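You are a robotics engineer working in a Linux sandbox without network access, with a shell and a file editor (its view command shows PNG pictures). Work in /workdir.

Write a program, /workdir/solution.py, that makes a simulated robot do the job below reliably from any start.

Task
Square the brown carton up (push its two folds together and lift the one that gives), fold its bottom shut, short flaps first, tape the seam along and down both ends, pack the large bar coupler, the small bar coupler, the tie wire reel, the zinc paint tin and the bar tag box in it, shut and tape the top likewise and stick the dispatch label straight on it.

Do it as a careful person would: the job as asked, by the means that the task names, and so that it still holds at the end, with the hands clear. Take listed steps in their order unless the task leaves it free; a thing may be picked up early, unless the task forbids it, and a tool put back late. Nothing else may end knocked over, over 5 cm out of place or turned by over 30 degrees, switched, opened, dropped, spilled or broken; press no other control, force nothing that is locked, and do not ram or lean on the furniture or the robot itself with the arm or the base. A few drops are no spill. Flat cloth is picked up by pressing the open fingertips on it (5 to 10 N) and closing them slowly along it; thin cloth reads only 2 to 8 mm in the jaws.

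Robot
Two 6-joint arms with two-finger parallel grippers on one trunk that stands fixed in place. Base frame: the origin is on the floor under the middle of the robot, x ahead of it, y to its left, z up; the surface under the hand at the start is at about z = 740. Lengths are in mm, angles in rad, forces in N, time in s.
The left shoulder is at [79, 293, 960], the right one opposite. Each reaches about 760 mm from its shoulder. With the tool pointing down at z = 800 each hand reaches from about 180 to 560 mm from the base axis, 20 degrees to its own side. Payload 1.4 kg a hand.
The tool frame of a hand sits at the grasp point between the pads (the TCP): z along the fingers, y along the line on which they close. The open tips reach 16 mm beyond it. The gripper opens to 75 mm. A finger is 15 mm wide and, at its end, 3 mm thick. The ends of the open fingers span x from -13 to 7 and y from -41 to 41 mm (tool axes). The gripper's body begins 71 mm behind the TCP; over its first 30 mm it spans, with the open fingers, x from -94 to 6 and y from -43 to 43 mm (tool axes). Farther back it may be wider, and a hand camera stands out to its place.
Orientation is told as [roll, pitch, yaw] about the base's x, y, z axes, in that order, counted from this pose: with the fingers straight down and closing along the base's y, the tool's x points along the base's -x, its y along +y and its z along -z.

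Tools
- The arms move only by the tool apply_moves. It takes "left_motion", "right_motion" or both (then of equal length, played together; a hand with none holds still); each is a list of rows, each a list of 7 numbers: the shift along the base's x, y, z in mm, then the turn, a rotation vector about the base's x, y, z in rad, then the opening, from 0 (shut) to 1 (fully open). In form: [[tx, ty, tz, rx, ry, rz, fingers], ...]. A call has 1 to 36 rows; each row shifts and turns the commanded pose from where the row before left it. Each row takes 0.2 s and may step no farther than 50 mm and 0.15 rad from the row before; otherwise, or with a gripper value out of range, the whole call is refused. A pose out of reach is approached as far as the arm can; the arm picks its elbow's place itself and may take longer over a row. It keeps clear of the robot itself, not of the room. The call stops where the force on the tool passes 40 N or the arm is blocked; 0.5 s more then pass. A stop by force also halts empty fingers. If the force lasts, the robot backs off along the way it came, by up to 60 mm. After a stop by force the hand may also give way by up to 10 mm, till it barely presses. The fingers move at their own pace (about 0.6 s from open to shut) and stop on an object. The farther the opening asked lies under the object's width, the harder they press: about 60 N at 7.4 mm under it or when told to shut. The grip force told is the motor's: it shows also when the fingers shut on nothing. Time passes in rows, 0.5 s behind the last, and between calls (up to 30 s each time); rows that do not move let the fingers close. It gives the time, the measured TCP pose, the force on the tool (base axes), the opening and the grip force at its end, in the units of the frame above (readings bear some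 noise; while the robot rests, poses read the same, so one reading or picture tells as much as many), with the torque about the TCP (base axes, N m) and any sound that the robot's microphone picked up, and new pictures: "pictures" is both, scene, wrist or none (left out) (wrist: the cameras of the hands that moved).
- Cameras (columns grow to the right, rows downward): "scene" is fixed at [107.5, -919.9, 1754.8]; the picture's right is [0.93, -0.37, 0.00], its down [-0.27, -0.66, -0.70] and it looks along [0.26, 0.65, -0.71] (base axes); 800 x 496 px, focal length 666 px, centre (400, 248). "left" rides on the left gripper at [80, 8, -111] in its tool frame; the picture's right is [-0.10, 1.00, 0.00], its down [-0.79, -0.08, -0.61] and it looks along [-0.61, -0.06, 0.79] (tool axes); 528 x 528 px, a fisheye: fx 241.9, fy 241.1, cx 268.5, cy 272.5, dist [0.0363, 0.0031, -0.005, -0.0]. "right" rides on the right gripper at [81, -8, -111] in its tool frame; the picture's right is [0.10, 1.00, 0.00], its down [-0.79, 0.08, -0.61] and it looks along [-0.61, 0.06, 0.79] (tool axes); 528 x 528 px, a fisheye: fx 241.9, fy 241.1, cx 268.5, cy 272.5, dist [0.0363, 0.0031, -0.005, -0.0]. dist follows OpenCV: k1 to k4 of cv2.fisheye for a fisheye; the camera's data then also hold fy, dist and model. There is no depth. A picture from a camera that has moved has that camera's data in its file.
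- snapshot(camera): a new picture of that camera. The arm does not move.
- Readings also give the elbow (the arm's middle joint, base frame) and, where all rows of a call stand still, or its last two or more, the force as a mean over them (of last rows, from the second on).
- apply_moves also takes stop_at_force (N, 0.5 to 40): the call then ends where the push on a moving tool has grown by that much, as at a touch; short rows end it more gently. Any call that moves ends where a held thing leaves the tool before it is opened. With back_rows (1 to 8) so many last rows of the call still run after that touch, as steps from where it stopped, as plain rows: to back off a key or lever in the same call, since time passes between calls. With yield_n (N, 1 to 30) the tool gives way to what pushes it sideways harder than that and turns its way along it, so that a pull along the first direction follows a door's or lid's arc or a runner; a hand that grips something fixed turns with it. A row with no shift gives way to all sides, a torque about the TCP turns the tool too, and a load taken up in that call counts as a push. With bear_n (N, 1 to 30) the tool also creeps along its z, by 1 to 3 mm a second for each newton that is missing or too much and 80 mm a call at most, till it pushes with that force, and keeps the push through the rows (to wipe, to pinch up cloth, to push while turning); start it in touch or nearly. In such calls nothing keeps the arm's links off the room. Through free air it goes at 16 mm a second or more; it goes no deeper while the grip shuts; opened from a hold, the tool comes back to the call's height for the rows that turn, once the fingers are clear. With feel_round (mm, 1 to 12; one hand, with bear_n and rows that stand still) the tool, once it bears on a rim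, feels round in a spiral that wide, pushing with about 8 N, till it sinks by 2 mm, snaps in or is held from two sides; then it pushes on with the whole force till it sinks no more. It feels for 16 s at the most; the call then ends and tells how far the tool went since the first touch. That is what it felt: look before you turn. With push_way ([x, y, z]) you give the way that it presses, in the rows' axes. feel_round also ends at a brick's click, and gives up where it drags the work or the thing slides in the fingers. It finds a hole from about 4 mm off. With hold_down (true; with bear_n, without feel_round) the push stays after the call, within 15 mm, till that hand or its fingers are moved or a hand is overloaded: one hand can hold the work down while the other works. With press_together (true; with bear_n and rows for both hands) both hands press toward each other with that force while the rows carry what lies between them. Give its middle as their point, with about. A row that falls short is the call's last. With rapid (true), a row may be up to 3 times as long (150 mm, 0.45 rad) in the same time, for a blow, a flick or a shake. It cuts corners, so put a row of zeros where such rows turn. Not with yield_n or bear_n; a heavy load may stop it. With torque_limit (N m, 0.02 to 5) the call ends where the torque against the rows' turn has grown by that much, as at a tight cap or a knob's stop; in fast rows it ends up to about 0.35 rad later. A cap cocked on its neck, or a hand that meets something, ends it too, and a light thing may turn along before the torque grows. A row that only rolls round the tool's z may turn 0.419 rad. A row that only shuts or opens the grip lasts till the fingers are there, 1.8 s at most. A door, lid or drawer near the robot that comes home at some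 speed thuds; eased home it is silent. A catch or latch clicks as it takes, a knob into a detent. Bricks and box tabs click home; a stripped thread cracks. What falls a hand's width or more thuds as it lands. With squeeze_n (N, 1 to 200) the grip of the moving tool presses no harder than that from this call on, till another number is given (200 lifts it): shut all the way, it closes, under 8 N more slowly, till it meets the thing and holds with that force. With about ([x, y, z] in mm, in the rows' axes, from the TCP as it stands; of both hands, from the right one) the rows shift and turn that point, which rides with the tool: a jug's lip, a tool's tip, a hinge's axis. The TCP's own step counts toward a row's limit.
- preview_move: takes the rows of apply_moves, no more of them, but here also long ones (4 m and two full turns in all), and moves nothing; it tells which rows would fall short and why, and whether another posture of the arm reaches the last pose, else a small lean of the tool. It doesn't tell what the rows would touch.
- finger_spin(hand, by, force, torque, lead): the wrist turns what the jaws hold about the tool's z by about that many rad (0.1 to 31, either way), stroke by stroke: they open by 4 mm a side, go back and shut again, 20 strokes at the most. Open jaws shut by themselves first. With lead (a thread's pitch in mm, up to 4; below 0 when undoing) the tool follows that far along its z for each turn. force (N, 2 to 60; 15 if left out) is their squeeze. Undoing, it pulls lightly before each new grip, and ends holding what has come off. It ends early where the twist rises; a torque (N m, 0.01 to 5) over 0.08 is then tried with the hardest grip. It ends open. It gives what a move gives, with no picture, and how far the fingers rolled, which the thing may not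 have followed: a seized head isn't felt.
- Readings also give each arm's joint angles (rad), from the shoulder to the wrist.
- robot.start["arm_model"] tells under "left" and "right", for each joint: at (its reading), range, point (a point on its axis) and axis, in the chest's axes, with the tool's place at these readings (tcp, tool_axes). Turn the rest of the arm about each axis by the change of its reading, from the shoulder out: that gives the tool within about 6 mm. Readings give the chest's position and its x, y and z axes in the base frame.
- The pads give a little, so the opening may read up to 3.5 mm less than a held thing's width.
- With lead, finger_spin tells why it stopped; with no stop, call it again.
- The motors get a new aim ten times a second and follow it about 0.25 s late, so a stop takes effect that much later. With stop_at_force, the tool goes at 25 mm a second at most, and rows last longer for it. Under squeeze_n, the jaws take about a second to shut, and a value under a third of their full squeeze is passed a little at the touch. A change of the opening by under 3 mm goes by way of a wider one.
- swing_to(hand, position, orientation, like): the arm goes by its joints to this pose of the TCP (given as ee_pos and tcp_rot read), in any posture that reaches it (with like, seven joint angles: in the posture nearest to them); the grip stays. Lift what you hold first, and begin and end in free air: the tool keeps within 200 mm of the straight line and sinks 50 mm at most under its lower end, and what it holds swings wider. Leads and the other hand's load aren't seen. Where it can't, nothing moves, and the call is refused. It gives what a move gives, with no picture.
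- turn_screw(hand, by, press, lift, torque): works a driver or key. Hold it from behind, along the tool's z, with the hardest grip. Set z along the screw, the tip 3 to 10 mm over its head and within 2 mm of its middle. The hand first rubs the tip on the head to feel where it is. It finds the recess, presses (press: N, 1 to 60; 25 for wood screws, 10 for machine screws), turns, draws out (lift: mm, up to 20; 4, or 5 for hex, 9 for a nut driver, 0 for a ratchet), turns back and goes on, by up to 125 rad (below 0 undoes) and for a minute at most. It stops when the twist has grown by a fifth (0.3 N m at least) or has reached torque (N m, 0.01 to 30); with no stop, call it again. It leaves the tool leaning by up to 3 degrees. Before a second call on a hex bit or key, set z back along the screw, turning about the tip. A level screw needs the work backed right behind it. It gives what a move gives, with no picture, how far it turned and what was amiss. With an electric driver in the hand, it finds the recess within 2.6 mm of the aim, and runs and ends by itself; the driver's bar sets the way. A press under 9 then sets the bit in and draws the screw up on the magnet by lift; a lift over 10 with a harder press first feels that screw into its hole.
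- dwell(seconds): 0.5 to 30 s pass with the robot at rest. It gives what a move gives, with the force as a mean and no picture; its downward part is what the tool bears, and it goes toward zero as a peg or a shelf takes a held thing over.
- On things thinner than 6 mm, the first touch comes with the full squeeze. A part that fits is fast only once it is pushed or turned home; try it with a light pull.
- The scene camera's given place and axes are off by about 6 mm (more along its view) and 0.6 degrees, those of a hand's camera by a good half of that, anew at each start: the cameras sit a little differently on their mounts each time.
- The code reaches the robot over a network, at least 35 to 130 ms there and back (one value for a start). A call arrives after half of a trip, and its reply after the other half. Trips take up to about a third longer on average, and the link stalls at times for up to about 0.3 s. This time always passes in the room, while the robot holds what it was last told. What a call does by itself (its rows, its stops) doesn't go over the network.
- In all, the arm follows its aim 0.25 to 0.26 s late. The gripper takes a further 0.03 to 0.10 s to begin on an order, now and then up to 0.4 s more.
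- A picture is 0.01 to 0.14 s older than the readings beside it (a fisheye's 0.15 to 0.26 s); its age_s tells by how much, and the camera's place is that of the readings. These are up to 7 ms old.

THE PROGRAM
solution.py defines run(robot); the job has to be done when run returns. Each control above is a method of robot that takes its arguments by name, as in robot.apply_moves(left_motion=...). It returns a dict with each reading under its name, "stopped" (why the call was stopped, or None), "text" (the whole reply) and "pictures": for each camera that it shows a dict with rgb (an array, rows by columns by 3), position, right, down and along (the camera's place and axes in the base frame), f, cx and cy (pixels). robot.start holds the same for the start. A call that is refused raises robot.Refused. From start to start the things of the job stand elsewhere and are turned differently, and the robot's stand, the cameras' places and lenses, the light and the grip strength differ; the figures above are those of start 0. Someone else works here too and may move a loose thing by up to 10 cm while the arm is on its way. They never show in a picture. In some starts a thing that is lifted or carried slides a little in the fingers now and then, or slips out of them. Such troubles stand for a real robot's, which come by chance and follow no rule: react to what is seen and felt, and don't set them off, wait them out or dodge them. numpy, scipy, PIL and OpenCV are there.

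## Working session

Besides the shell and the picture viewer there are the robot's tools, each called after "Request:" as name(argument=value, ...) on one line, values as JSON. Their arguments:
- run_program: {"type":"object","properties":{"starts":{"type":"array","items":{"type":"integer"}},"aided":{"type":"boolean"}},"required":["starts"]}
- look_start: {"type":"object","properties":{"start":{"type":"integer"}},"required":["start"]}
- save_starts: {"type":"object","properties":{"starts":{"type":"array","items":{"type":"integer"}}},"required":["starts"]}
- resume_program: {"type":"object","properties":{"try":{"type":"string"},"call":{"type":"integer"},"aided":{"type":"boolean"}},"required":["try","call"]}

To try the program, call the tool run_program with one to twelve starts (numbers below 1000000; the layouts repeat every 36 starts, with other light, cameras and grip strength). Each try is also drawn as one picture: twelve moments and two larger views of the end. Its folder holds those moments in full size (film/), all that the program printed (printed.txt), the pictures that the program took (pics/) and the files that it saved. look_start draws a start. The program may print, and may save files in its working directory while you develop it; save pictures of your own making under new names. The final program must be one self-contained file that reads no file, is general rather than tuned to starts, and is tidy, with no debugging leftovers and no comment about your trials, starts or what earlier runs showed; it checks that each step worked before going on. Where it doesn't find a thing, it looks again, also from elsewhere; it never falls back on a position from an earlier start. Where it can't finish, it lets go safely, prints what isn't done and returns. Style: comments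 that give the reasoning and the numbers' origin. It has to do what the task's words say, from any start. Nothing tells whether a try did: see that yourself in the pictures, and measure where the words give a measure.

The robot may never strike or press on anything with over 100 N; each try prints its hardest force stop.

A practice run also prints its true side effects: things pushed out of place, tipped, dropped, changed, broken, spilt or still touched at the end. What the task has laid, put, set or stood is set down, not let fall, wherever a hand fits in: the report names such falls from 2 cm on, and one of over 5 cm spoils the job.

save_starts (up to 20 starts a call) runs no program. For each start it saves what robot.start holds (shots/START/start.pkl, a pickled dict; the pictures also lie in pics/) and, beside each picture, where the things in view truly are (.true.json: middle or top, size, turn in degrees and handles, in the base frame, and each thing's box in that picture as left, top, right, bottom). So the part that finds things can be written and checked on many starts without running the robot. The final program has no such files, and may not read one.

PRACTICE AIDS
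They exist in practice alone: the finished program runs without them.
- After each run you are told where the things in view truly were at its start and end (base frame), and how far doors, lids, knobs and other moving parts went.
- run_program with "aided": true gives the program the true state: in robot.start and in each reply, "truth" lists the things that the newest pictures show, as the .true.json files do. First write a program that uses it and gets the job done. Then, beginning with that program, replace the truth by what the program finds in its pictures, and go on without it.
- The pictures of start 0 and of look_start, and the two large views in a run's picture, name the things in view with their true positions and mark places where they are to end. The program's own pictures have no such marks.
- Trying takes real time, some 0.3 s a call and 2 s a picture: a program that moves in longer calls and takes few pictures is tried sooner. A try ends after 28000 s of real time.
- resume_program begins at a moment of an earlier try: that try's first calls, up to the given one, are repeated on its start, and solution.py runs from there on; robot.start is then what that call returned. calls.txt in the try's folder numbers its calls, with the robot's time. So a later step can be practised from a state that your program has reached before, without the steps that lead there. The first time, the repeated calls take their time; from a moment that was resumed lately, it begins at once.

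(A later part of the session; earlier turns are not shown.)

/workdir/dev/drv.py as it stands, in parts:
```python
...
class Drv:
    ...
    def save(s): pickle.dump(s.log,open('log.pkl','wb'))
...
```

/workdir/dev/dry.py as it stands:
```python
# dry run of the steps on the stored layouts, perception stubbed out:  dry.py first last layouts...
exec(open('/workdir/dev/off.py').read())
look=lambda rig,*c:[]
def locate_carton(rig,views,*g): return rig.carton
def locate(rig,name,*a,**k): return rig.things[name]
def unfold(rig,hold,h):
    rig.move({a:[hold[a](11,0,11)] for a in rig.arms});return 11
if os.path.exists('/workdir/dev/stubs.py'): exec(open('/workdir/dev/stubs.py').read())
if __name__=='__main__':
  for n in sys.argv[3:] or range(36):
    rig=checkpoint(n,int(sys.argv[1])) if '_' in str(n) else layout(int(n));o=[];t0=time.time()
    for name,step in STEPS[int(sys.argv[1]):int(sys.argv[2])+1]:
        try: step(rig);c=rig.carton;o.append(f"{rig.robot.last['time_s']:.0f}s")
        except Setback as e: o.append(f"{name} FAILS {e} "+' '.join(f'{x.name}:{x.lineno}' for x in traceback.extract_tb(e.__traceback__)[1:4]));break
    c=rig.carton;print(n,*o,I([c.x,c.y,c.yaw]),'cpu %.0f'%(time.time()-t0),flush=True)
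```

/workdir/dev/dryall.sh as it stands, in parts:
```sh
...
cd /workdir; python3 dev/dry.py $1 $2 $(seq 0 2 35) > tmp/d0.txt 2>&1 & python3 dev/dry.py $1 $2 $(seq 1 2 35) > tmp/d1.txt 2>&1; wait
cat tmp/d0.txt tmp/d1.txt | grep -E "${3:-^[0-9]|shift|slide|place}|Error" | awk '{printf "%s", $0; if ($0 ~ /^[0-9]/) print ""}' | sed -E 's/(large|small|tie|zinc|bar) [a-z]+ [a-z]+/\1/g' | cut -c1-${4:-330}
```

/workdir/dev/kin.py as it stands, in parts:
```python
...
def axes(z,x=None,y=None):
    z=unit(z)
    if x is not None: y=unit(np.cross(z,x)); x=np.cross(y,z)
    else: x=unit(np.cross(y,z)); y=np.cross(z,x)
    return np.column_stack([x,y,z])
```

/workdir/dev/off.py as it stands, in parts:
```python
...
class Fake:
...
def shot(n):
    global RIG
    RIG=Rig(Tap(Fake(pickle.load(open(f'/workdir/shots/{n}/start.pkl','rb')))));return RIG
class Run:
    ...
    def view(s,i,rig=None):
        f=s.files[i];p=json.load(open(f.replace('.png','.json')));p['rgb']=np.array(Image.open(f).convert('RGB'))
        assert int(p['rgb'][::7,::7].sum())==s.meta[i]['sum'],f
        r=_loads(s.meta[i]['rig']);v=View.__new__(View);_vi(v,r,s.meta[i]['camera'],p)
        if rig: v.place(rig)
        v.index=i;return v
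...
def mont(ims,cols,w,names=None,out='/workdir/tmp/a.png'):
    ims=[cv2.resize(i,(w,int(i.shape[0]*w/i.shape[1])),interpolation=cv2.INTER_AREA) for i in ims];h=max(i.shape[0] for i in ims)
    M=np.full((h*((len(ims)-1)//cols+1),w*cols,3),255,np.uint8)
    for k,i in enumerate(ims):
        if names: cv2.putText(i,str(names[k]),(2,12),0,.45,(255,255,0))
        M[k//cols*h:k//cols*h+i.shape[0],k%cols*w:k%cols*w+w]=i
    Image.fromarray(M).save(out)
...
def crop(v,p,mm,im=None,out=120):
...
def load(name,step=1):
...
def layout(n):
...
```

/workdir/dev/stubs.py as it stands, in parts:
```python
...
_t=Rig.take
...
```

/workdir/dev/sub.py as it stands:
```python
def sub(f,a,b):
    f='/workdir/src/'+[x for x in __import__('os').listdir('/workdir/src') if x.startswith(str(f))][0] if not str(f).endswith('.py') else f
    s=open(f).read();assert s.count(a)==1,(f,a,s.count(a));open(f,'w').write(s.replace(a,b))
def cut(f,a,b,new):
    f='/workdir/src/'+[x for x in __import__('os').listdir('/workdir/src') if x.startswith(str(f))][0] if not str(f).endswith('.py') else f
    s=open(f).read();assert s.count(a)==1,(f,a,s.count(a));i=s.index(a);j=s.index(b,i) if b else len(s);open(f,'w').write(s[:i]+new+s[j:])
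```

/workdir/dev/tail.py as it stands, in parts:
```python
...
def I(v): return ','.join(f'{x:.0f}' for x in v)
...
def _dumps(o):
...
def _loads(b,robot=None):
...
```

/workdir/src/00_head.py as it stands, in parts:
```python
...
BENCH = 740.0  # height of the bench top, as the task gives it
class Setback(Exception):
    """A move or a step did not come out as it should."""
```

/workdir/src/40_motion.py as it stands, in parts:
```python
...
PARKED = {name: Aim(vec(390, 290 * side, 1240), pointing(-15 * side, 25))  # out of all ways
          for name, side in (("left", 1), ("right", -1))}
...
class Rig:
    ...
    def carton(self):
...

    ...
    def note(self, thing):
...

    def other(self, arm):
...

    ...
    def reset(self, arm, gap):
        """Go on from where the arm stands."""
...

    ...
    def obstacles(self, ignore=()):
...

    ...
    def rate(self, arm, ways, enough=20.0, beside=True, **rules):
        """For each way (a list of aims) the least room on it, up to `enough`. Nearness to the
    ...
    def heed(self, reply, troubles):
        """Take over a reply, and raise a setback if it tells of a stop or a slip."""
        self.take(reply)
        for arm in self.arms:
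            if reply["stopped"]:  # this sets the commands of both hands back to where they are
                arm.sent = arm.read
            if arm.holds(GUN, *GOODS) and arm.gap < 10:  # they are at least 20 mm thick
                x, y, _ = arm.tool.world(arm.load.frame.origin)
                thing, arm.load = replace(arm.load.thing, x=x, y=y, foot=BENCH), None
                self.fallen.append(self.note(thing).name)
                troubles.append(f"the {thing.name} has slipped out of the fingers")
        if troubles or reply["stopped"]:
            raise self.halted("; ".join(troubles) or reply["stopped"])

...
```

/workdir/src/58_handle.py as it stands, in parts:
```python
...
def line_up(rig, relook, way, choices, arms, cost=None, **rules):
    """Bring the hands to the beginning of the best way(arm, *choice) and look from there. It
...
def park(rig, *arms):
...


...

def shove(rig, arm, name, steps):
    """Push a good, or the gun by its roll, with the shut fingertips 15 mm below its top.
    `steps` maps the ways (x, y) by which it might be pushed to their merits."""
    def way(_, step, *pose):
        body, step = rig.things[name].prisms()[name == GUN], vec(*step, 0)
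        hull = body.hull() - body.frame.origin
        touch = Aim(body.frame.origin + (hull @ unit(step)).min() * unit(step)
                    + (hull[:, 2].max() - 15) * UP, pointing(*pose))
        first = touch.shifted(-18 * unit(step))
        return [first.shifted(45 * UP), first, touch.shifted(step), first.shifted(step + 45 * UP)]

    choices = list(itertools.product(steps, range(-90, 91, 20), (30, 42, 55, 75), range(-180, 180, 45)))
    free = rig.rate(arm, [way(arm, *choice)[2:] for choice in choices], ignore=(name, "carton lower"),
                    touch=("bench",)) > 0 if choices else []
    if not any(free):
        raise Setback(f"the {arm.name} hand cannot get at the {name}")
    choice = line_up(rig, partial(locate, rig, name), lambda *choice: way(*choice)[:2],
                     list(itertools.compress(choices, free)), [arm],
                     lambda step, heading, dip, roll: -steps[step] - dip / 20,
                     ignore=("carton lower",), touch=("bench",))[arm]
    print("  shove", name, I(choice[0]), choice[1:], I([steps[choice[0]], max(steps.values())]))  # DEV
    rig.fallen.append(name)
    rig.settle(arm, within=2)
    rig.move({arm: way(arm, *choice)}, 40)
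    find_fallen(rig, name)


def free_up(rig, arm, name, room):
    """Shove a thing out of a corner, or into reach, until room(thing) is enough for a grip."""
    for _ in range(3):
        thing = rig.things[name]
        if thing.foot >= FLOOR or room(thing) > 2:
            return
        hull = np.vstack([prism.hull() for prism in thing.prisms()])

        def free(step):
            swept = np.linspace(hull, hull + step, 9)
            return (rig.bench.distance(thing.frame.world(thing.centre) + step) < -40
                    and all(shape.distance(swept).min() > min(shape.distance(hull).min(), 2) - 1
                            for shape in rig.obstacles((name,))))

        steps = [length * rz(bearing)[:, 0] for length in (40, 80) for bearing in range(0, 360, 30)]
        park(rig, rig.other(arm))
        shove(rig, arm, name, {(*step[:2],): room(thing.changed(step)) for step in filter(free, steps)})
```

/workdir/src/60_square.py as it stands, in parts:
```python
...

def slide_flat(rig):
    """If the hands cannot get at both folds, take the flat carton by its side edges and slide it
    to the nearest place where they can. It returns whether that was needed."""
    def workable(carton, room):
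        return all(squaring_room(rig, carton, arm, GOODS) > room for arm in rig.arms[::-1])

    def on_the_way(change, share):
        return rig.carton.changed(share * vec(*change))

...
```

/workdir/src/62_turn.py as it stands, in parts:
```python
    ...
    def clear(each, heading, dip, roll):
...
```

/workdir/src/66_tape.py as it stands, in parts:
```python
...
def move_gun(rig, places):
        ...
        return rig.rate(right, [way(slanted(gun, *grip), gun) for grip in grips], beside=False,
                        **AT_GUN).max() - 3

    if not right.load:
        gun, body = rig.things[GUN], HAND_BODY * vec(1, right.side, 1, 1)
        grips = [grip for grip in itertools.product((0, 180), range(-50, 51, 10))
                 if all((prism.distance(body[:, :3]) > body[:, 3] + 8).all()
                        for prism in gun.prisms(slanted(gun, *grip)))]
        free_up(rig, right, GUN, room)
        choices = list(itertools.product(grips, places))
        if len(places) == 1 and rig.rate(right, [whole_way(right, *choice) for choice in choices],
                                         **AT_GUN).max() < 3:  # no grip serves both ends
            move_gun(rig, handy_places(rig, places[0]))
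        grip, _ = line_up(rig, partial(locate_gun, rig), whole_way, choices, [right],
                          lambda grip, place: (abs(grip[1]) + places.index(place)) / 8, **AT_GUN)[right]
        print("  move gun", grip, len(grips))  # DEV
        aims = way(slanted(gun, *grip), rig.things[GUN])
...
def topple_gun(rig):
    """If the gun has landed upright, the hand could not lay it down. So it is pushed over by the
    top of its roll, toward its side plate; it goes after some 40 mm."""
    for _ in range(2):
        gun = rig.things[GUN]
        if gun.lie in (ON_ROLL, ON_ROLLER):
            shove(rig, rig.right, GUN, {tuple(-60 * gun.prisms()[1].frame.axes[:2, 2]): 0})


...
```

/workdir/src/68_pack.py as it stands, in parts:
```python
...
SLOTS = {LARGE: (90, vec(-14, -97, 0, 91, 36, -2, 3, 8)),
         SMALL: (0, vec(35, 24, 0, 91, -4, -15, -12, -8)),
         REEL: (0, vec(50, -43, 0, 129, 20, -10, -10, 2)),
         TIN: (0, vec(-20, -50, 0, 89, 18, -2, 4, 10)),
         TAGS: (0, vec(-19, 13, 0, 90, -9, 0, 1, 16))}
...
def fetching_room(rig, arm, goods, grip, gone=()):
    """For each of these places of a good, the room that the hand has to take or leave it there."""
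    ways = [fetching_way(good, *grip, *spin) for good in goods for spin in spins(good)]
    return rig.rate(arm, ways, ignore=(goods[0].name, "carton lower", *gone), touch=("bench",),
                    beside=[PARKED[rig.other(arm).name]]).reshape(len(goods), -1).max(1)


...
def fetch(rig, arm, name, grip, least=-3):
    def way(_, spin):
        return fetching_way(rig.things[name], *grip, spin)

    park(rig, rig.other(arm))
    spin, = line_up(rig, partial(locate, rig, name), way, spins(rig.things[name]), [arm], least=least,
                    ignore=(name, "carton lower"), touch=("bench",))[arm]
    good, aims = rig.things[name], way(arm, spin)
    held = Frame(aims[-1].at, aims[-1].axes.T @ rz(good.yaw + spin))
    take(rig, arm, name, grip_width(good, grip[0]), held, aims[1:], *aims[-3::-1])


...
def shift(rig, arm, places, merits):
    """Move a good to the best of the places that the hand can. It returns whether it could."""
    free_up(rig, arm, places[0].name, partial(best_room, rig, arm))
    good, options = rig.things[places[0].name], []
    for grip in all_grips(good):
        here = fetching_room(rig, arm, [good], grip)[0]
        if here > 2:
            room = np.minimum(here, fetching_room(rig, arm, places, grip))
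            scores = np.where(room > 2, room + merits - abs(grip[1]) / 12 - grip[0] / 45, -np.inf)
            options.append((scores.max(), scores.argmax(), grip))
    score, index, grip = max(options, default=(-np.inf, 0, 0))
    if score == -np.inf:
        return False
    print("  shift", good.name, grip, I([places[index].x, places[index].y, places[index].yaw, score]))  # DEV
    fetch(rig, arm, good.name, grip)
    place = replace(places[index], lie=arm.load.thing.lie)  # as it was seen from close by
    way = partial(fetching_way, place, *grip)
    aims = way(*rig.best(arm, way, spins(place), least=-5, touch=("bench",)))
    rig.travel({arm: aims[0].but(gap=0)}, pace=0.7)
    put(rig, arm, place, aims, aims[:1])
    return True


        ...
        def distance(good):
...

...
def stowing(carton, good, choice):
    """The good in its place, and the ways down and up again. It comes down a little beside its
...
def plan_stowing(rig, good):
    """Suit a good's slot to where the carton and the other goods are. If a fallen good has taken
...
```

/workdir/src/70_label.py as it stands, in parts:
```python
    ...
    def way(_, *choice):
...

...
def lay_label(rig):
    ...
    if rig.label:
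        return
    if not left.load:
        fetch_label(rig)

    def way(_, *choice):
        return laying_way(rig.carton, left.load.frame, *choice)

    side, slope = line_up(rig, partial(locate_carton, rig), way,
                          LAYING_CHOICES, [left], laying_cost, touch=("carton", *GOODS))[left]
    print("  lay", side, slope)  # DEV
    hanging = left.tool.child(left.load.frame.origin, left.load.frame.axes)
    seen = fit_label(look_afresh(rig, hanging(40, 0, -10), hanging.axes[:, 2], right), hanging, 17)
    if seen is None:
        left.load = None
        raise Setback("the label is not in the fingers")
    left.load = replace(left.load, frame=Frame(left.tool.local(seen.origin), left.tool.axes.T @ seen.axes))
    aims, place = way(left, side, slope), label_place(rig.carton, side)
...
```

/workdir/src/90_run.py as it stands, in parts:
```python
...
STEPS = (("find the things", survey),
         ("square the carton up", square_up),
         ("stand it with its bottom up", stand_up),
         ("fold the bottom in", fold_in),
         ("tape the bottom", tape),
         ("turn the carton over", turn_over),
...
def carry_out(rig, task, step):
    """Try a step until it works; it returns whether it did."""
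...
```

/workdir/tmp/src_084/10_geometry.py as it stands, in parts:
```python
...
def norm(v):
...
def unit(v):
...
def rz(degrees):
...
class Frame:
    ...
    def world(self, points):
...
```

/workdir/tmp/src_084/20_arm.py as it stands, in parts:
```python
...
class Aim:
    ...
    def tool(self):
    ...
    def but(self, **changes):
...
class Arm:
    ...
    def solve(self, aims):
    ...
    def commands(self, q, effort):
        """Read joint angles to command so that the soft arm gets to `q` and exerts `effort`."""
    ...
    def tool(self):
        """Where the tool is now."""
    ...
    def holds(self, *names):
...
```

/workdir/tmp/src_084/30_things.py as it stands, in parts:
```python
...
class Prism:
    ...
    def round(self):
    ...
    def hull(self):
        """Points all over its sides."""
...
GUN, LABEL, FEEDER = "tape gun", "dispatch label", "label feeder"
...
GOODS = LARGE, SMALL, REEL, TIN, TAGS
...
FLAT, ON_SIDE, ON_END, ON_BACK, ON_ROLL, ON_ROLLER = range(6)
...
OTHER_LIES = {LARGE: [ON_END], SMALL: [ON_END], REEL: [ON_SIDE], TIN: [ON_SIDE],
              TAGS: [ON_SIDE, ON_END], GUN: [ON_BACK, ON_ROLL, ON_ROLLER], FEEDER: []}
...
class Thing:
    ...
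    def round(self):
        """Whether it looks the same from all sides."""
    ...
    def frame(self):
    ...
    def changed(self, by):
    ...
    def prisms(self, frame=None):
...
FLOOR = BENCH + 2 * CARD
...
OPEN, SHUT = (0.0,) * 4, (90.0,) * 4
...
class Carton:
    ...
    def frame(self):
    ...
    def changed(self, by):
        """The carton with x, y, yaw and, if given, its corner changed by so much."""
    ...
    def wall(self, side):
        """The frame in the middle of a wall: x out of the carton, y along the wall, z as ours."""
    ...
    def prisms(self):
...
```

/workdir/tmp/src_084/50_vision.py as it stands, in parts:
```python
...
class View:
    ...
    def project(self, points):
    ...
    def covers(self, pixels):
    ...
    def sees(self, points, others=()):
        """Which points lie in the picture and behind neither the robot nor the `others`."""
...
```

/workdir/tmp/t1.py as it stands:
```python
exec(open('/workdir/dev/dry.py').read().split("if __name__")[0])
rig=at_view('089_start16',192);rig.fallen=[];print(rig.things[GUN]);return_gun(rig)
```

```bash
cd /workdir; grep -h "^SETBACK.*slipped out" runs/07[0-9]*/out.txt runs/08*/out.txt | sed -E "s/SETBACK [0-9]+ the //; s/ has slipped out of the fingers//; s/:[0-9]+//g; s/'//g; s/, _(move|play)2.*//; s/(large|small|tie|zinc|bar) [a-z]+ [a-z]+/good/" | sort | uniq -c | sort -rn | cut -c1-140; ls -d runs/07[0-9]* runs/08* | wc -l; cat dev/tail.py | head -120
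```

```text
      4 good [pack, take_up, pass_on, shift, fetch, take
      3 tape gun [tape, run_gun, travel, follow
      3 good [pack, take_up, pass_on, shift, travel, follow
      2 tape gun [tape, return_gun, lay_gun, travel, follow
      2 good [pack, line_up, travel, follow
      1 tape gun [tape, run_gun
      1 good [square_up, make_room, shift, travel, follow
      1 good [pack, take_up, pass_on, make_room, shift, fetch, take
      1 good [pack, take_up, fetch, take
67


# ---- development harness (never part of the final file) ----
import io, os, pickle, sys, time, traceback, base64, zlib
np.set_printoptions(precision=1, suppress=True, linewidth=220)
def I(v): return ','.join(f'{x:.0f}' for x in v)
class _P(pickle.Pickler):
    def persistent_id(s,o):
        if isinstance(o,Tap): return '@robot'
        if isinstance(o,type) and globals().get(o.__name__) is o and o.__module__==Rig.__module__: return o.__name__
def _dumps(o):
    f=io.BytesIO();_P(f).dump(o);return f.getvalue()
def _loads(b,robot=None):
    u=pickle.Unpickler(io.BytesIO(b));u.persistent_load=lambda k:robot if k=='@robot' else globals()[k];return u.load()
TRUTH={};T0=time.time();LIMIT=900
class Tap:
    def __init__(s,robot,n=0):
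        s._r=robot;s.start=robot.start;s.Refused=robot.Refused;s.n=n;s.log=[];s.last=robot.start;s.pics=0;s.note(robot.start)
    def note(s,o):
        for t in o.get('truth') or []: TRUTH[t['name'].replace('brown carton ','')]=dict(t,call=s.n)
        if 'left_ee_pos' in o: s.last=o
        odd={x:y for x,y in o.items() if x not in('stopped','text','time_s','truth','pictures','chest position','chest axes','arm_model','taken','stops so far') and not x.startswith(('left_','right_')) and 'joints allow' not in x}
        if odd or o.get('stopped'): print('   **',s.n,o.get('stopped') or '',str(odd)[:260])
    def __getattr__(s,k):
        def f(**a):
            if time.time()-T0>LIMIT: raise RuntimeError('watchdog')
            o=getattr(s._r,k)(**a);s.n+=1;s.pics+=len(o.get('pictures') or ());s.note(o);return o
        return f
VERBOSE=False;VIEWS=[];FRIC=[];RESUMES=[];HOOK=None;UPTO=SPAN=99;RIG=None
_play=Rig.play
def _play2(s,tracks,**k):
    before={a:a.sent for a in tracks}
    _play(s,tracks,**k)
    for a,(q,e,g) in tracks.items(): FRIC.append((a.name,s.robot.n,np.vstack([before[a],a.commands(q,e)+a.trim])[-12:],a.read,e[-1]))
Rig.play=_play2
def tell(rig,*arms,tag=''):
    for a in arms or rig.arms: print(f' {rig.robot.n} {tag} {a.name[0]} at',I(a.tool(*a.aim.at)),'lag',I(a.lag),I(np.degrees(turn_between(a.aim.axes,a.tool.axes))),'F',I(rig.robot.last[a.name+'_wrist_force']),f'gap {a.gap:.1f}')
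_move=Rig.move
def _move2(s,ways,*a,**k):
    _move(s,ways,*a,**k)
    if VERBOSE: tell(s,*ways,tag=sys._getframe(1).f_code.co_name)
Rig.move=_move2
_vi=View.__init__
def _vi2(s,rig,camera,picture):
    _vi(s,rig,camera,picture)
    VIEWS.append(dict(camera=camera,call=rig.robot.n,pos=np.array(picture['position']),sum=int(s.rgb[::7,::7].sum()),rig=_dumps(rig),truth=dict(TRUTH)))
View.__init__=_vi2
def hinges():
    return ' '.join(f"{''.join(w[0] for w in n.split())}={t['now']:.0f}{'' if t['call']>=RIG.robot.n-3 else '?'}" for n,t in sorted(TRUTH.items(),key=lambda a:a[0].split()[::-1]) if 'now' in t)
def true_carton():
    c=TRUTH.get('brown carton')
    if not c: return None
    d=rz(c['yaw']+90)[:,0];d*=np.sign(d@(vec(*c['centre'])-RIG.carton.frame.origin));return I([*(vec(*c['centre'])-86.7*d)[:2],wrap(c['yaw']+90,180),c['tilt']])
def peek(*cams):
    look(RIG,*(cams or['scene']));c=TRUTH.get('brown carton',{});print('      truth',true_carton(),hinges())
def failed(rig,e):
    print('SETBACK',rig.robot.n,e,[f'{x.name}:{x.lineno}' for x in traceback.extract_tb(e.__traceback__)[1:]]);tell(rig);peek('left','right','scene');sys.stdout.flush()
def run(robot):
    global RIG,UPTO
    so=sys.stdout;sys.stdout=f=open('out.txt','w');cps={};t0=time.time()
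    try:
        broken=False
        if RESUMES and robot.start.get('time_s',1)>0:
            now=robot.start if 'left_ee_pos' in robot.start else robot.dwell(seconds=.5);fresh=Rig(Tap(type('S',(),dict(start=now,Refused=Exception))))
            broken,(first,n,blob,tr)=min([(b,pickle.loads(zlib.decompress(base64.b64decode(r)))) for b,r in RESUMES],key=lambda c:sum(norm(a.read-b.read) for a,b in zip(_loads(c[1][2]).arms,fresh.arms)))
            UPTO=min(UPTO,first+SPAN);TRUTH.update(tr);tap=Tap(robot,n);rig=_loads(blob,tap)
            for k,v in fresh.__dict__.items(): rig.__dict__.setdefault(k,v)
            tap.n+='left_ee_pos' not in robot.start
        else: first=0;tap=Tap(robot);rig=Rig(tap)
        RIG=rig
        for i in range(first,min(UPTO,len(STEPS))+1):
            cps[i]=(i,tap.n,_dumps(rig),dict(TRUTH))
            print(f'== {i}',STEPS[i][0] if i<len(STEPS) else 'END','call',tap.n,'t',tap.last.get('time_s'),'pics',tap.pics,'cpu %.0f wall %.0f'%(time.process_time(),time.time()-t0));f.flush()
            if HOOK: HOOK(rig,i)
            if broken and i==first: recover(rig)
            if i<min(UPTO,len(STEPS)) and not carry_out(rig,*STEPS[i]): print('GAVE UP',STEPS[i][0]);finish(rig,False);break
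            if i==len(STEPS): finish(rig,True);print('ALL DONE')
    except Setback as e:
        print('SETBACK',e,[f'{x.name}:{x.lineno}' for x in traceback.extract_tb(e.__traceback__)[1:]]);tell(rig);peek('left','right','scene')
    except Exception: traceback.print_exc(file=f)
    finally:
        pickle.dump(dict(cps=cps,views=VIEWS,fric=FRIC,truth=TRUTH),open('log.pkl','wb'));f.close();sys.stdout=so
def _ss(s,d):
    if 'name' in d: d=dict(d);d['thing']=Thing(d.pop('name'),0,0,0)
    s.__dict__.update(d)
Load.__setstate__=_ss
```

```bash
cd /workdir; cat > dev/stress.py <<'E'
# planning stress test with perfect perception: stress.py first last [step]; saves the state at a give-up in tmp/st/
exec(open('/workdir/dev/dry.py').read().split("if __name__")[0])
import contextlib
os.makedirs('/workdir/tmp/st',exist_ok=True)
if not os.path.exists('/workdir/tmp/faults.pkl'):
    pickle.dump([[a.faults for a in load(os.path.basename(d))[1].arms] for d in sorted(glob.glob('/workdir/runs/08[489]*'))],open('/workdir/tmp/faults.pkl','wb'))
FAULTS=pickle.load(open('/workdir/tmp/faults.pkl','rb'));R=np.random.default_rng(0);NOTES=[];PSLIP=0;LANDED={}
def clash(rig,t):
    h=np.vstack([p.hull() for p in t.prisms()])
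    return min(s.distance(h).min() for s in rig.obstacles((t.name,'carton lower')[:1+(rig.carton.lower==SHUT)]))<0.5 or rig.bench.distance(t.frame.world(t.centre))>-25 or (rig.carton.covers(t.frame.world(t.centre))!=(t.foot>=FLOOR))
def land(rig,t,c):
    lies=[FLAT]*3+OTHER_LIES[t.name]+[ON_BACK]*(t.name==GUN);lie=lies[R.integers(len(lies))]
    inside=t.name!=GUN and rig.carton.lower==SHUT and rig.carton.covers(c)
    for k in range(3000):
        n=replace(t,x=0,y=0,yaw=R.uniform(-180,180) if t.name!=GUN else bearing(rig.right.tool.axes[:,2])+R.normal(0,20+k/30),lie=lie,foot=FLOOR if inside else BENCH)
        p=c-n.frame.world(n.centre)+R.normal(0,5+0.1*(c[2]-BENCH)+k/20,3);n=replace(n,x=p[0],y=p[1])
        if not clash(rig,n): return n
_am=Fake.apply_moves
def _am2(s,**k):
    rig=RIG;names=[f.name for f in traceback.extract_stack()]
    for a in rig.arms:
        rows=k.get(a.name+'_motion',[])
        if a.holds(GUN,*GOODS) and ('follow' in names) and R.random()<PSLIP*len(rows):
            n=R.integers(len(rows))+1;o=_am(s,**{h:r[:n] for h,r in k.items()});_t(rig,o)
            t=LANDED[a.load.thing.name]=land(rig,a.load.thing,a.tool.world(a.load.centre));a.gap=0
            NOTES.append(f"[slip {t.name[:5]} {I([t.x,t.y,t.yaw,t.foot,t.lie])}]");return dict(o,stopped='slip')
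    return _am(s,**k)
Fake.apply_moves=_am2
_ff=find_fallen
def find_fallen(rig,name):
    c=sys._getframe(1).f_locals.get('choice');t=rig.things[name];rig.fallen=[n for n in rig.fallen if n!=name]
    if name in LANDED: rig.note(LANDED.pop(name))
    elif c: rig.note(replace(t.changed((*(c[0]+R.normal(0,6,2)),R.normal(0,12))),lie=FLAT if t.lie>ON_BACK else t.lie))
def locate_carton(rig,views,*g):
    who=sys._getframe(1).f_code.co_name
    if who in('carry','square_up','slide_flat'): rig.note(rig.carton.changed(R.normal((-6*(who=='carry'),0,0),(7,4,2))))
    return rig.carton
def locate(rig,name,*a,**k):
    t=rig.things[name]
    if name in GOODS and t.foot<FLOOR and R.random()<PSLIP*25:
        for _ in range(50):
            n=t.changed(R.uniform(60,100)*rz(R.uniform(0,360))[:,0])
            if not clash(rig,n): NOTES.append(f"[moved {name[:5]} {I([n.x,n.y])}]");return rig.note(n)
    return rig.note(t.changed(R.normal(0,(1.5,1.5,1))))
def failed(rig,e):
    if 'slipped' not in str(e):
        s=f"{e} "+'>'.join(x.name for x in traceback.extract_tb(e.__traceback__)[1:6])
        if not NOTES or re.sub(r'-?\d+','',s)!=re.sub(r'-?\d+','',NOTES[-1]): NOTES.append(s)
def setup(seed):
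    global R,PSLIP
    R=np.random.default_rng(seed);rig=layout(seed%36);NOTES.clear();LANDED.clear();PSLIP=(seed//36%2)*0.0025
    for a,f in zip(rig.arms,FAULTS[R.integers(len(FAULTS))]): a.faults=f;rig.reset(a,75)
    d=R.normal(0,3,3)*(1,1,0)
    for t in list(rig.things.values()): rig.things[t.name]=t.changed(d+R.normal(0,(1.5,1.5,1)))
    rig.bench=replace(rig.bench,frame=Frame(rig.bench.frame.origin+R.normal(0,5,3)*(1,1,0),rig.bench.frame.axes));return rig
def restore(seed):
    global RIG
    rig=shot(0);f=rig.robot._r;blob,f.o=pickle.load(open(f'/workdir/tmp/st/{seed}.pkl','rb'));RIG=rig=_loads(blob,rig.robot);rig.attempt=0;return rig
if __name__=='__main__':
  for seed in eval(sys.argv[1]):
    if seed%36 in(8,18) and len(sys.argv)<3: continue
    rig=setup(seed);ok='ok';t0=time.time()
    with contextlib.redirect_stdout(open(f'/workdir/tmp/st/{seed}.txt','w')):
        for i,step in enumerate(STEPS[1:],1):
            try: good=carry_out(rig,*step)
            except Exception as e: NOTES.append('CRASH '+repr(e)+'>'.join(f'{x.name}:{x.lineno}' for x in traceback.extract_tb(e.__traceback__)[1:]));good=False
            if not good: ok=f'FAIL{i}';pickle.dump((_dumps(rig),rig.robot._r.o),open(f'/workdir/tmp/st/{seed}.pkl','wb'));break
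    print(seed,f'L{seed%36}',ok,f'{time.time()-t0:.0f}s',*NOTES,flush=True)
E
nohup python3 dev/stress.py "range(0,36)" > tmp/s0.txt 2>&1 &
sleep 25; nohup python3 dev/stress.py "range(36,72)" > tmp/s1.txt 2>&1 &
sleep 420; cat tmp/s0.txt tmp/s1.txt | cut -c1-400
```

```text
0 L0 ok 45s
1 L1 ok 52s
2 L2 ok 45s
3 L3 ok 45s
4 L4 ok 45s
5 L5 ok 47s
6 L6 ok 50s
7 L7 ok 49s
9 L9 ok 58s
36 L0 ok 48s [moved large 325,121] [moved large 309,62] [slip zinc  403,36,-166,740,0] [slip zinc  375,47,22,740,0]
37 L1 FAIL4 8s [moved zinc  325,120] CRASH NameError("name 'bearing' is not defined")carry_out:74>tape:369>run_gun:340>travel:371>follow:394>_play2:33>play:192>send:208>f:27>_am2:25>land:15
38 L2 FAIL4 15s CRASH NameError("name 'bearing' is not defined")carry_out:74>tape:371>return_gun:295>lay_gun:286>travel:371>follow:394>_play2:33>play:192>send:208>f:27>_am2:25>land:15
39 L3 FAIL4 7s CRASH NameError("name 'bearing' is not defined")carry_out:74>tape:369>run_gun:340>travel:371>follow:394>_play2:33>play:192>send:208>f:27>_am2:25>land:15
40 L4 ok 46s [moved tie w 517,115]
41 L5 FAIL4 18s CRASH NameError("name 'bearing' is not defined")carry_out:74>tape:371>return_gun:295>lay_gun:286>travel:371>follow:394>_play2:33>play:192>send:208>f:27>_am2:25>land:15
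42 L6 FAIL4 16s CRASH NameError("name 'bearing' is not defined")carry_out:74>tape:371>return_gun:295>lay_gun:286>travel:371>follow:394>_play2:33>play:192>send:208>f:27>_am2:25>land:15
43 L7 ok 36s
45 L9 FAIL4 8s CRASH NameError("name 'bearing' is not defined")carry_out:74>tape:369>run_gun:339>fetch_gun:219>move_gun:194>travel:371>follow:394>_play2:33>play:192>send:208>f:27>_am2:25>land:15
46 L10 ok 50s [moved zinc  323,203] [moved bar t 502,342] [slip bar t 367,77,-159,740,2]
47 L11 FAIL4 12s CRASH NameError("name 'bearing' is not defined")carry_out:74>tape:371>return_gun:295>lay_gun:286>travel:371>follow:394>_play2:33>play:192>send:208>f:27>_am2:25>land:15
48 L12 ok 50s [slip large 478,82,30,740,0] [moved small 448,195] [moved small 507,251] [slip small 421,96,-48,740,0] [slip tie w 456,109,156,740,1]
49 L13 FAIL12 52s [moved bar t 617,344] CRASH NameError("name 'bearing' is not defined")carry_out:74>tape:371>return_gun:295>lay_gun:286>travel:371>follow:394>_play2:33>play:192>send:208>f:27>_am2:25>land:15
```

```bash
cd /workdir; pkill -f "range.36,72" ; sed -i 's/bearing(rig.right.tool.axes\[:,2\])/math.degrees(math.atan2(*rig.right.tool.axes[1::-1,2]))/' dev/stress.py; cat tmp/s0.txt | cut -c1-300 | tail -n +10; pgrep -af stress.py
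```

```text
10 L10 ok 57s
11 L11 ok 47s
12 L12 FAIL8 29s the right hand has no room (-186 mm at best) pack>line_up>best
13 L13 ok 46s
14 L14 ok 47s
15 L15 ok 51s
16 L16 ok 50s
17 L17 ok 51s
19 L19 ok 46s
20 L20 ok 44s
21 L21 ok 45s
22 L22 ok 58s
23 L23 ok 49s
24 L24 ok 55s
25 L25 ok 59s
26 L26 ok 56s
27 L27 ok 49s
28 L28 ok 59s
29 L29 ok 72s
```

```bash
cd /workdir; nohup python3 dev/stress.py "[*range(37,72),*range(180,216)]" > tmp/s1.txt 2>&1 &
cd /workdir; (while pgrep -f "stress.py range.0,36" >/dev/null; do sleep 5; done; python3 dev/stress.py "[*range(108,144),*range(252,288)]" > tmp/s2.txt 2>&1) > /dev/null 2>&1 &
cd /workdir; cat > tmp/t9.py <<'E'
exec(open('/workdir/dev/stress.py').read().split("\nif __name__")[0])
rig=restore(12);print(rig.carton)
for name in GOODS:
    g,down,up=stowing(rig.carton,Thing(name,0,0,0),SLOTS[name][1])
    print(name,I(rig.rate(rig.right,[[a.but(gap=0)] for a in down],ignore=('carton',*GOODS),touch=('bench',))),rig.right.commands(rig.right.solve(down[:1])[0],0).round(2).tolist())
print(rig.right.faults[:6].round(2).tolist())
E
python3 tmp/t9.py
```

```text
Carton(x=np.float64(462.15823988439087), y=np.float64(-132.6128142088942), yaw=np.float64(10.509078121142302), lying=False, corner=90, upper=(0.0, 0.0, 0.0, 0.0), lower=(90.0, 90.0, 90.0, 90.0))
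large bar coupler 20,20,20,20,16,14,10 [[0.51, 0.52, 1.46, 1.11, 2.29, -1.24]]
small bar coupler 20,20,20,20,20,20,20 [[0.55, 0.28, 1.65, 0.68, 1.71, -1.39]]
tie wire reel -186,-161,-156,-156,-155,-167,-167 [[0.48, 0.24, 1.85, 0.47, 1.93, -2.11]]
zinc paint tin 20,20,20,20,20,20,20 [[0.55, 0.43, 1.44, 1.1, 2.0, -1.25]]
bar tag box 20,20,20,20,20,20,20 [[0.54, 0.34, 1.47, 1.02, 1.55, -1.32]]
[0.02, 0.0, -0.0, -0.04, 0.05, 0.09]
```

```bash
cd /workdir; cat > tmp/e.py <<'E'
exec(open('/workdir/dev/sub.py').read())
sub('68','''    line_up(rig, partial(locate_carton, rig),
            lambda _: [stowing(rig.carton, good, SLOTS[name][1])[1][0].but(gap=0)], [()], [right])''',
'''    slot = plan_stowing(rig, good)
    line_up(rig, partial(locate_carton, rig),
            lambda _: [stowing(rig.carton, good, slot)[1][0].but(gap=0)], [()], [right], least=-4)''')
E
python3 tmp/e.py; ls runs/089_start35/film; python3 - <<'E'
from PIL import Image
import glob
fs=sorted(glob.glob('/workdir/runs/089_start35/film/*'))
ims=[Image.open(f).convert('RGB') for f in fs if 'end' in f]
print([i.size for i in ims])
p=sorted(glob.glob('/workdir/runs/089_start35/pics/*right.png'),key=lambda f:int(f.split('/')[-1].split('_')[0]))[-1]
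ims.append(Image.open(p).convert('RGB'))
ims=[i.resize((int(i.width*480/i.height),480)) for i in ims]
M=Image.new('RGB',(sum(i.width for i in ims),480));x=0
for i in ims: M.paste(i,(x,0));x+=i.width
M.save('/workdir/tmp/a.png')
E
```

```text
00_0s.png
01_92s.png
02_166s.png
03_312s.png
04_407s.png
05_583s.png
06_705s.png
07_726s.png
08_763s.png
09_855s.png
10_887s.png
11_957s.png
[]
```

View /workdir/tmp/a.png

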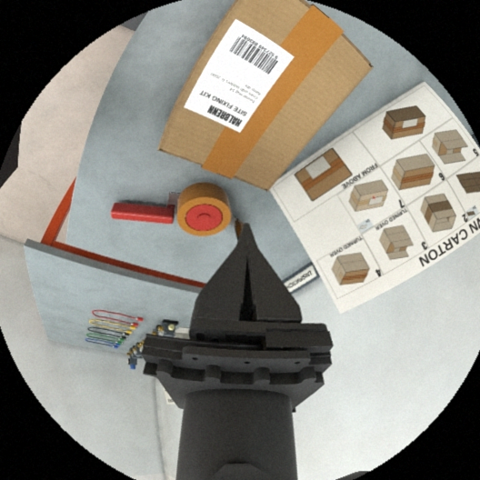

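```bash
cd /workdir; cat > tmp/t9.py <<'E'
exec(open('/workdir/dev/off.py').read())
ims=[]
def rect(v,fr,w,h,k=1.6):
    a,b=np.meshgrid(np.arange(-w/2,w/2,1/k),np.arange(-h/2,h/2,1/k));u=v.project(fr.world(np.dstack([a,b,0*a]))).astype(np.float32)
    return cv2.remap(v.rgb,u[...,0],u[...,1],cv2.INTER_CUBIC)
for n in ('089_start35','089_start32','089_start2'):
  r=Run(n);cp=r.log['cps']
  for lo,hi in((cp[5][1]-16,cp[5][1]),(cp[13][1]-16,cp[13][1])):
    vs=[r.view(i) for i,m in enumerate(r.meta) if lo<m['call']<=hi];c=r.rig(vs[-1].index).carton
    for side in('left','right'):
        w=c.wall(side);fr=Frame(w.origin,np.c_[w.axes[:,1],-w.axes[:,2],-w.axes[:,0]])
        v=max(vs,key=lambda v:v.sees(w.origin[None])[0]*(unit(v.frame.origin-w.origin)@w.axes[:,0])/norm(v.frame.origin-w.origin)**.5)
        ims.append(rect(v,fr,200,130))
mont(ims,4,320)
E
python3 tmp/t9.py; python3 - <<'E'
from PIL import Image
import glob
p=sorted(glob.glob('/workdir/runs/089_start35/pics/*right.png'),key=lambda f:int(f.split('/')[-1].split('_')[0]))[-1]
i=Image.open(p).convert('RGB').rotate(150,Image.BICUBIC,center=(380,200)).crop((300,140,460,260)).resize((640,480),Image.LANCZOS)
a=Image.open('/workdir/tmp/a.png');M=Image.new('RGB',(a.width+520,a.height),'white');M.paste(a,(0,0));M.paste(i.resize((520,390)),(a.width,0));M.save('/workdir/tmp/a.png')
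E
```

```text
(no output)
```

View /workdir/tmp/a.png

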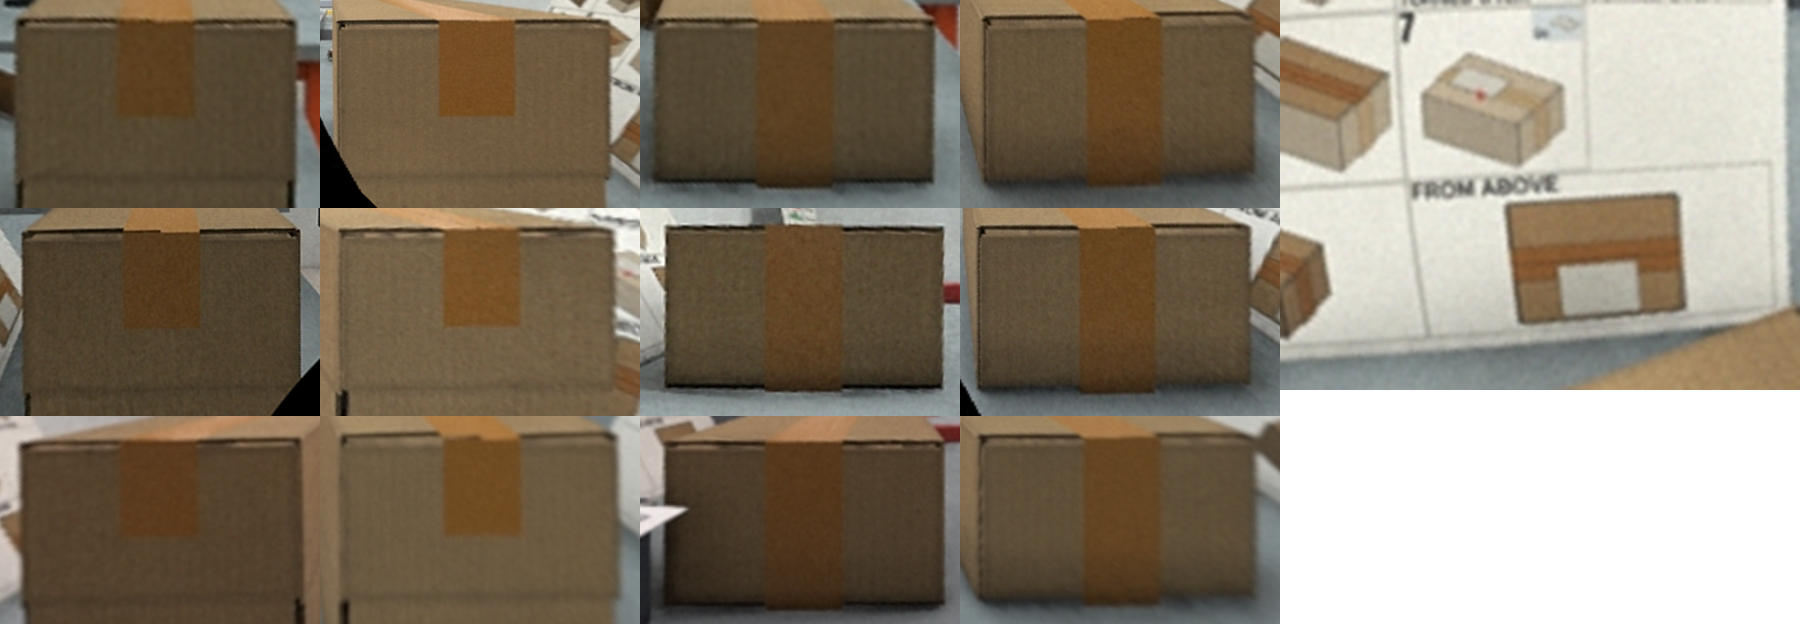

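```bash
cd /workdir; sleep 500; tail -n +29 tmp/s0.txt | cut -c1-300; cat tmp/s1.txt tmp/s2.txt | wc -l; cat tmp/s1.txt tmp/s2.txt | grep -E "FAIL|>" | cut -c1-520
```

```text
30 L30 FAIL8 23s the right hand has no room (-114 mm at best) pack>line_up>best
31 L31 ok 55s
32 L32 ok 57s
33 L33 ok 54s
34 L34 ok 63s
35 L35 ok 53s
21
37 L1 ok 56s [moved zinc  325,120] [slip tape  345,-301,-38,740,0] [moved large 328,257] the right hand has no room (-476 mm at best) pack>take_up>fetch>line_up>best
39 L3 FAIL4 38s [slip tape  371,-355,-34,740,3] [slip tape  296,-22,22,740,0] [slip tape  424,-14,97,740,0] [moved small 617,391] the right hand cannot get at the tape gun tape>run_gun>fetch_gun>move_gun>free_up [moved zinc  303,70] [slip tape  404,29,10,740,5] the right hand has no room (-5 mm at best) tape>return_gun>fetch_gun>topple_gun>shove
50 L14 ok 50s [moved small 411,149] the right hand has no room (-583 mm at best) pack>take_up>fetch>line_up>best [slip bar t 377,117,40,740,0]
109 L1 ok 72s [slip tape  447,-526,-45,740,3] [moved tie w 259,51] the right hand has no room (-7 mm at best) pack>take_up>fetch>line_up>best
110 L2 ok 46s [moved tie w 356,-2] the right hand has no room (-5 mm at best) pack>take_up>fetch>line_up>best
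111 L3 FAIL8 43s [slip large 231,145,78,740,0] [moved tie w 160,281] the left hand cannot get at the tie wire reel pack>take_up>pass_on>shift>free_up
```

```bash
cd /workdir; cat > tmp/e.py <<'E'
exec(open('/workdir/dev/sub.py').read())
sub('58','def shove(rig, arm, name, steps):','def shove(rig, name, steps):')
cut('58','    choices = list(itertools.product(steps,','    print("  shove"','''    def possible(arm):
        choices = list(itertools.product(steps, range(-90, 91, 20), (30, 42, 55, 75, 100),
                                         range(-180, 180, 45)))
        for part, ignore in ((slice(2), ()), (slice(2, 4), (name,))):
            choices = choices and list(itertools.compress(choices, rig.rate(
                arm, [way(arm, *choice)[part] for choice in choices], touch=("bench",),
                ignore=("carton lower", *ignore), beside=[PARKED[rig.other(arm).name]]) > 1))
        return choices

    options = {arm: possible(arm) for arm in rig.arms}
    arm = max(options, key=lambda arm: max((steps[step] for step, *_ in options[arm]), default=-np.inf))
    if not options[arm]:
        raise Setback(f"neither hand can get at the {name}")
    park(rig, rig.other(arm))
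    choice = line_up(rig, partial(locate, rig, name), lambda *choice: way(*choice)[:2], options[arm],
                     [arm], lambda step, heading, dip, roll: abs(dip - 75) / 20 - steps[step],
                     ignore=("carton lower",), touch=("bench",))[arm]
''')
sub('58','''        park(rig, rig.other(arm))
        shove(rig, arm, name, {''','''        shove(rig, name, {''')
sub('58','def free_up(rig, arm, name, room):','def free_up(rig, name, room):')
sub('66','free_up(rig, right, GUN, room)','free_up(rig, GUN, room)')
sub('66','shove(rig, rig.right, GUN,','shove(rig, GUN,')
sub('68','free_up(rig, arm, places[0].name,','free_up(rig, places[0].name,')
E
python3 tmp/e.py; sleep 560; cat tmp/s1.txt tmp/s2.txt | wc -l; cat tmp/s1.txt tmp/s2.txt | grep -E "FAIL" | cut -c1-520 | grep -v "^39\|^111"
```

```text
43
58 L22 FAIL8 28s the right hand has no room (-108 mm at best) pack>line_up>best
119 L11 FAIL12 70s [slip tape  557,-217,71,740,3] the right hand cannot get at the tape gun tape>return_gun>fetch_gun>move_gun>free_up
123 L15 FAIL12 69s [slip small 400,108,-152,740,2] [slip tape  614,-10,-52,740,0] the right hand has no room (-205 mm at best) tape>return_gun>move_gun>move_gun>line_up the right hand cannot get at the tape gun tape>return_gun>move_gun>free_up>shove
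```

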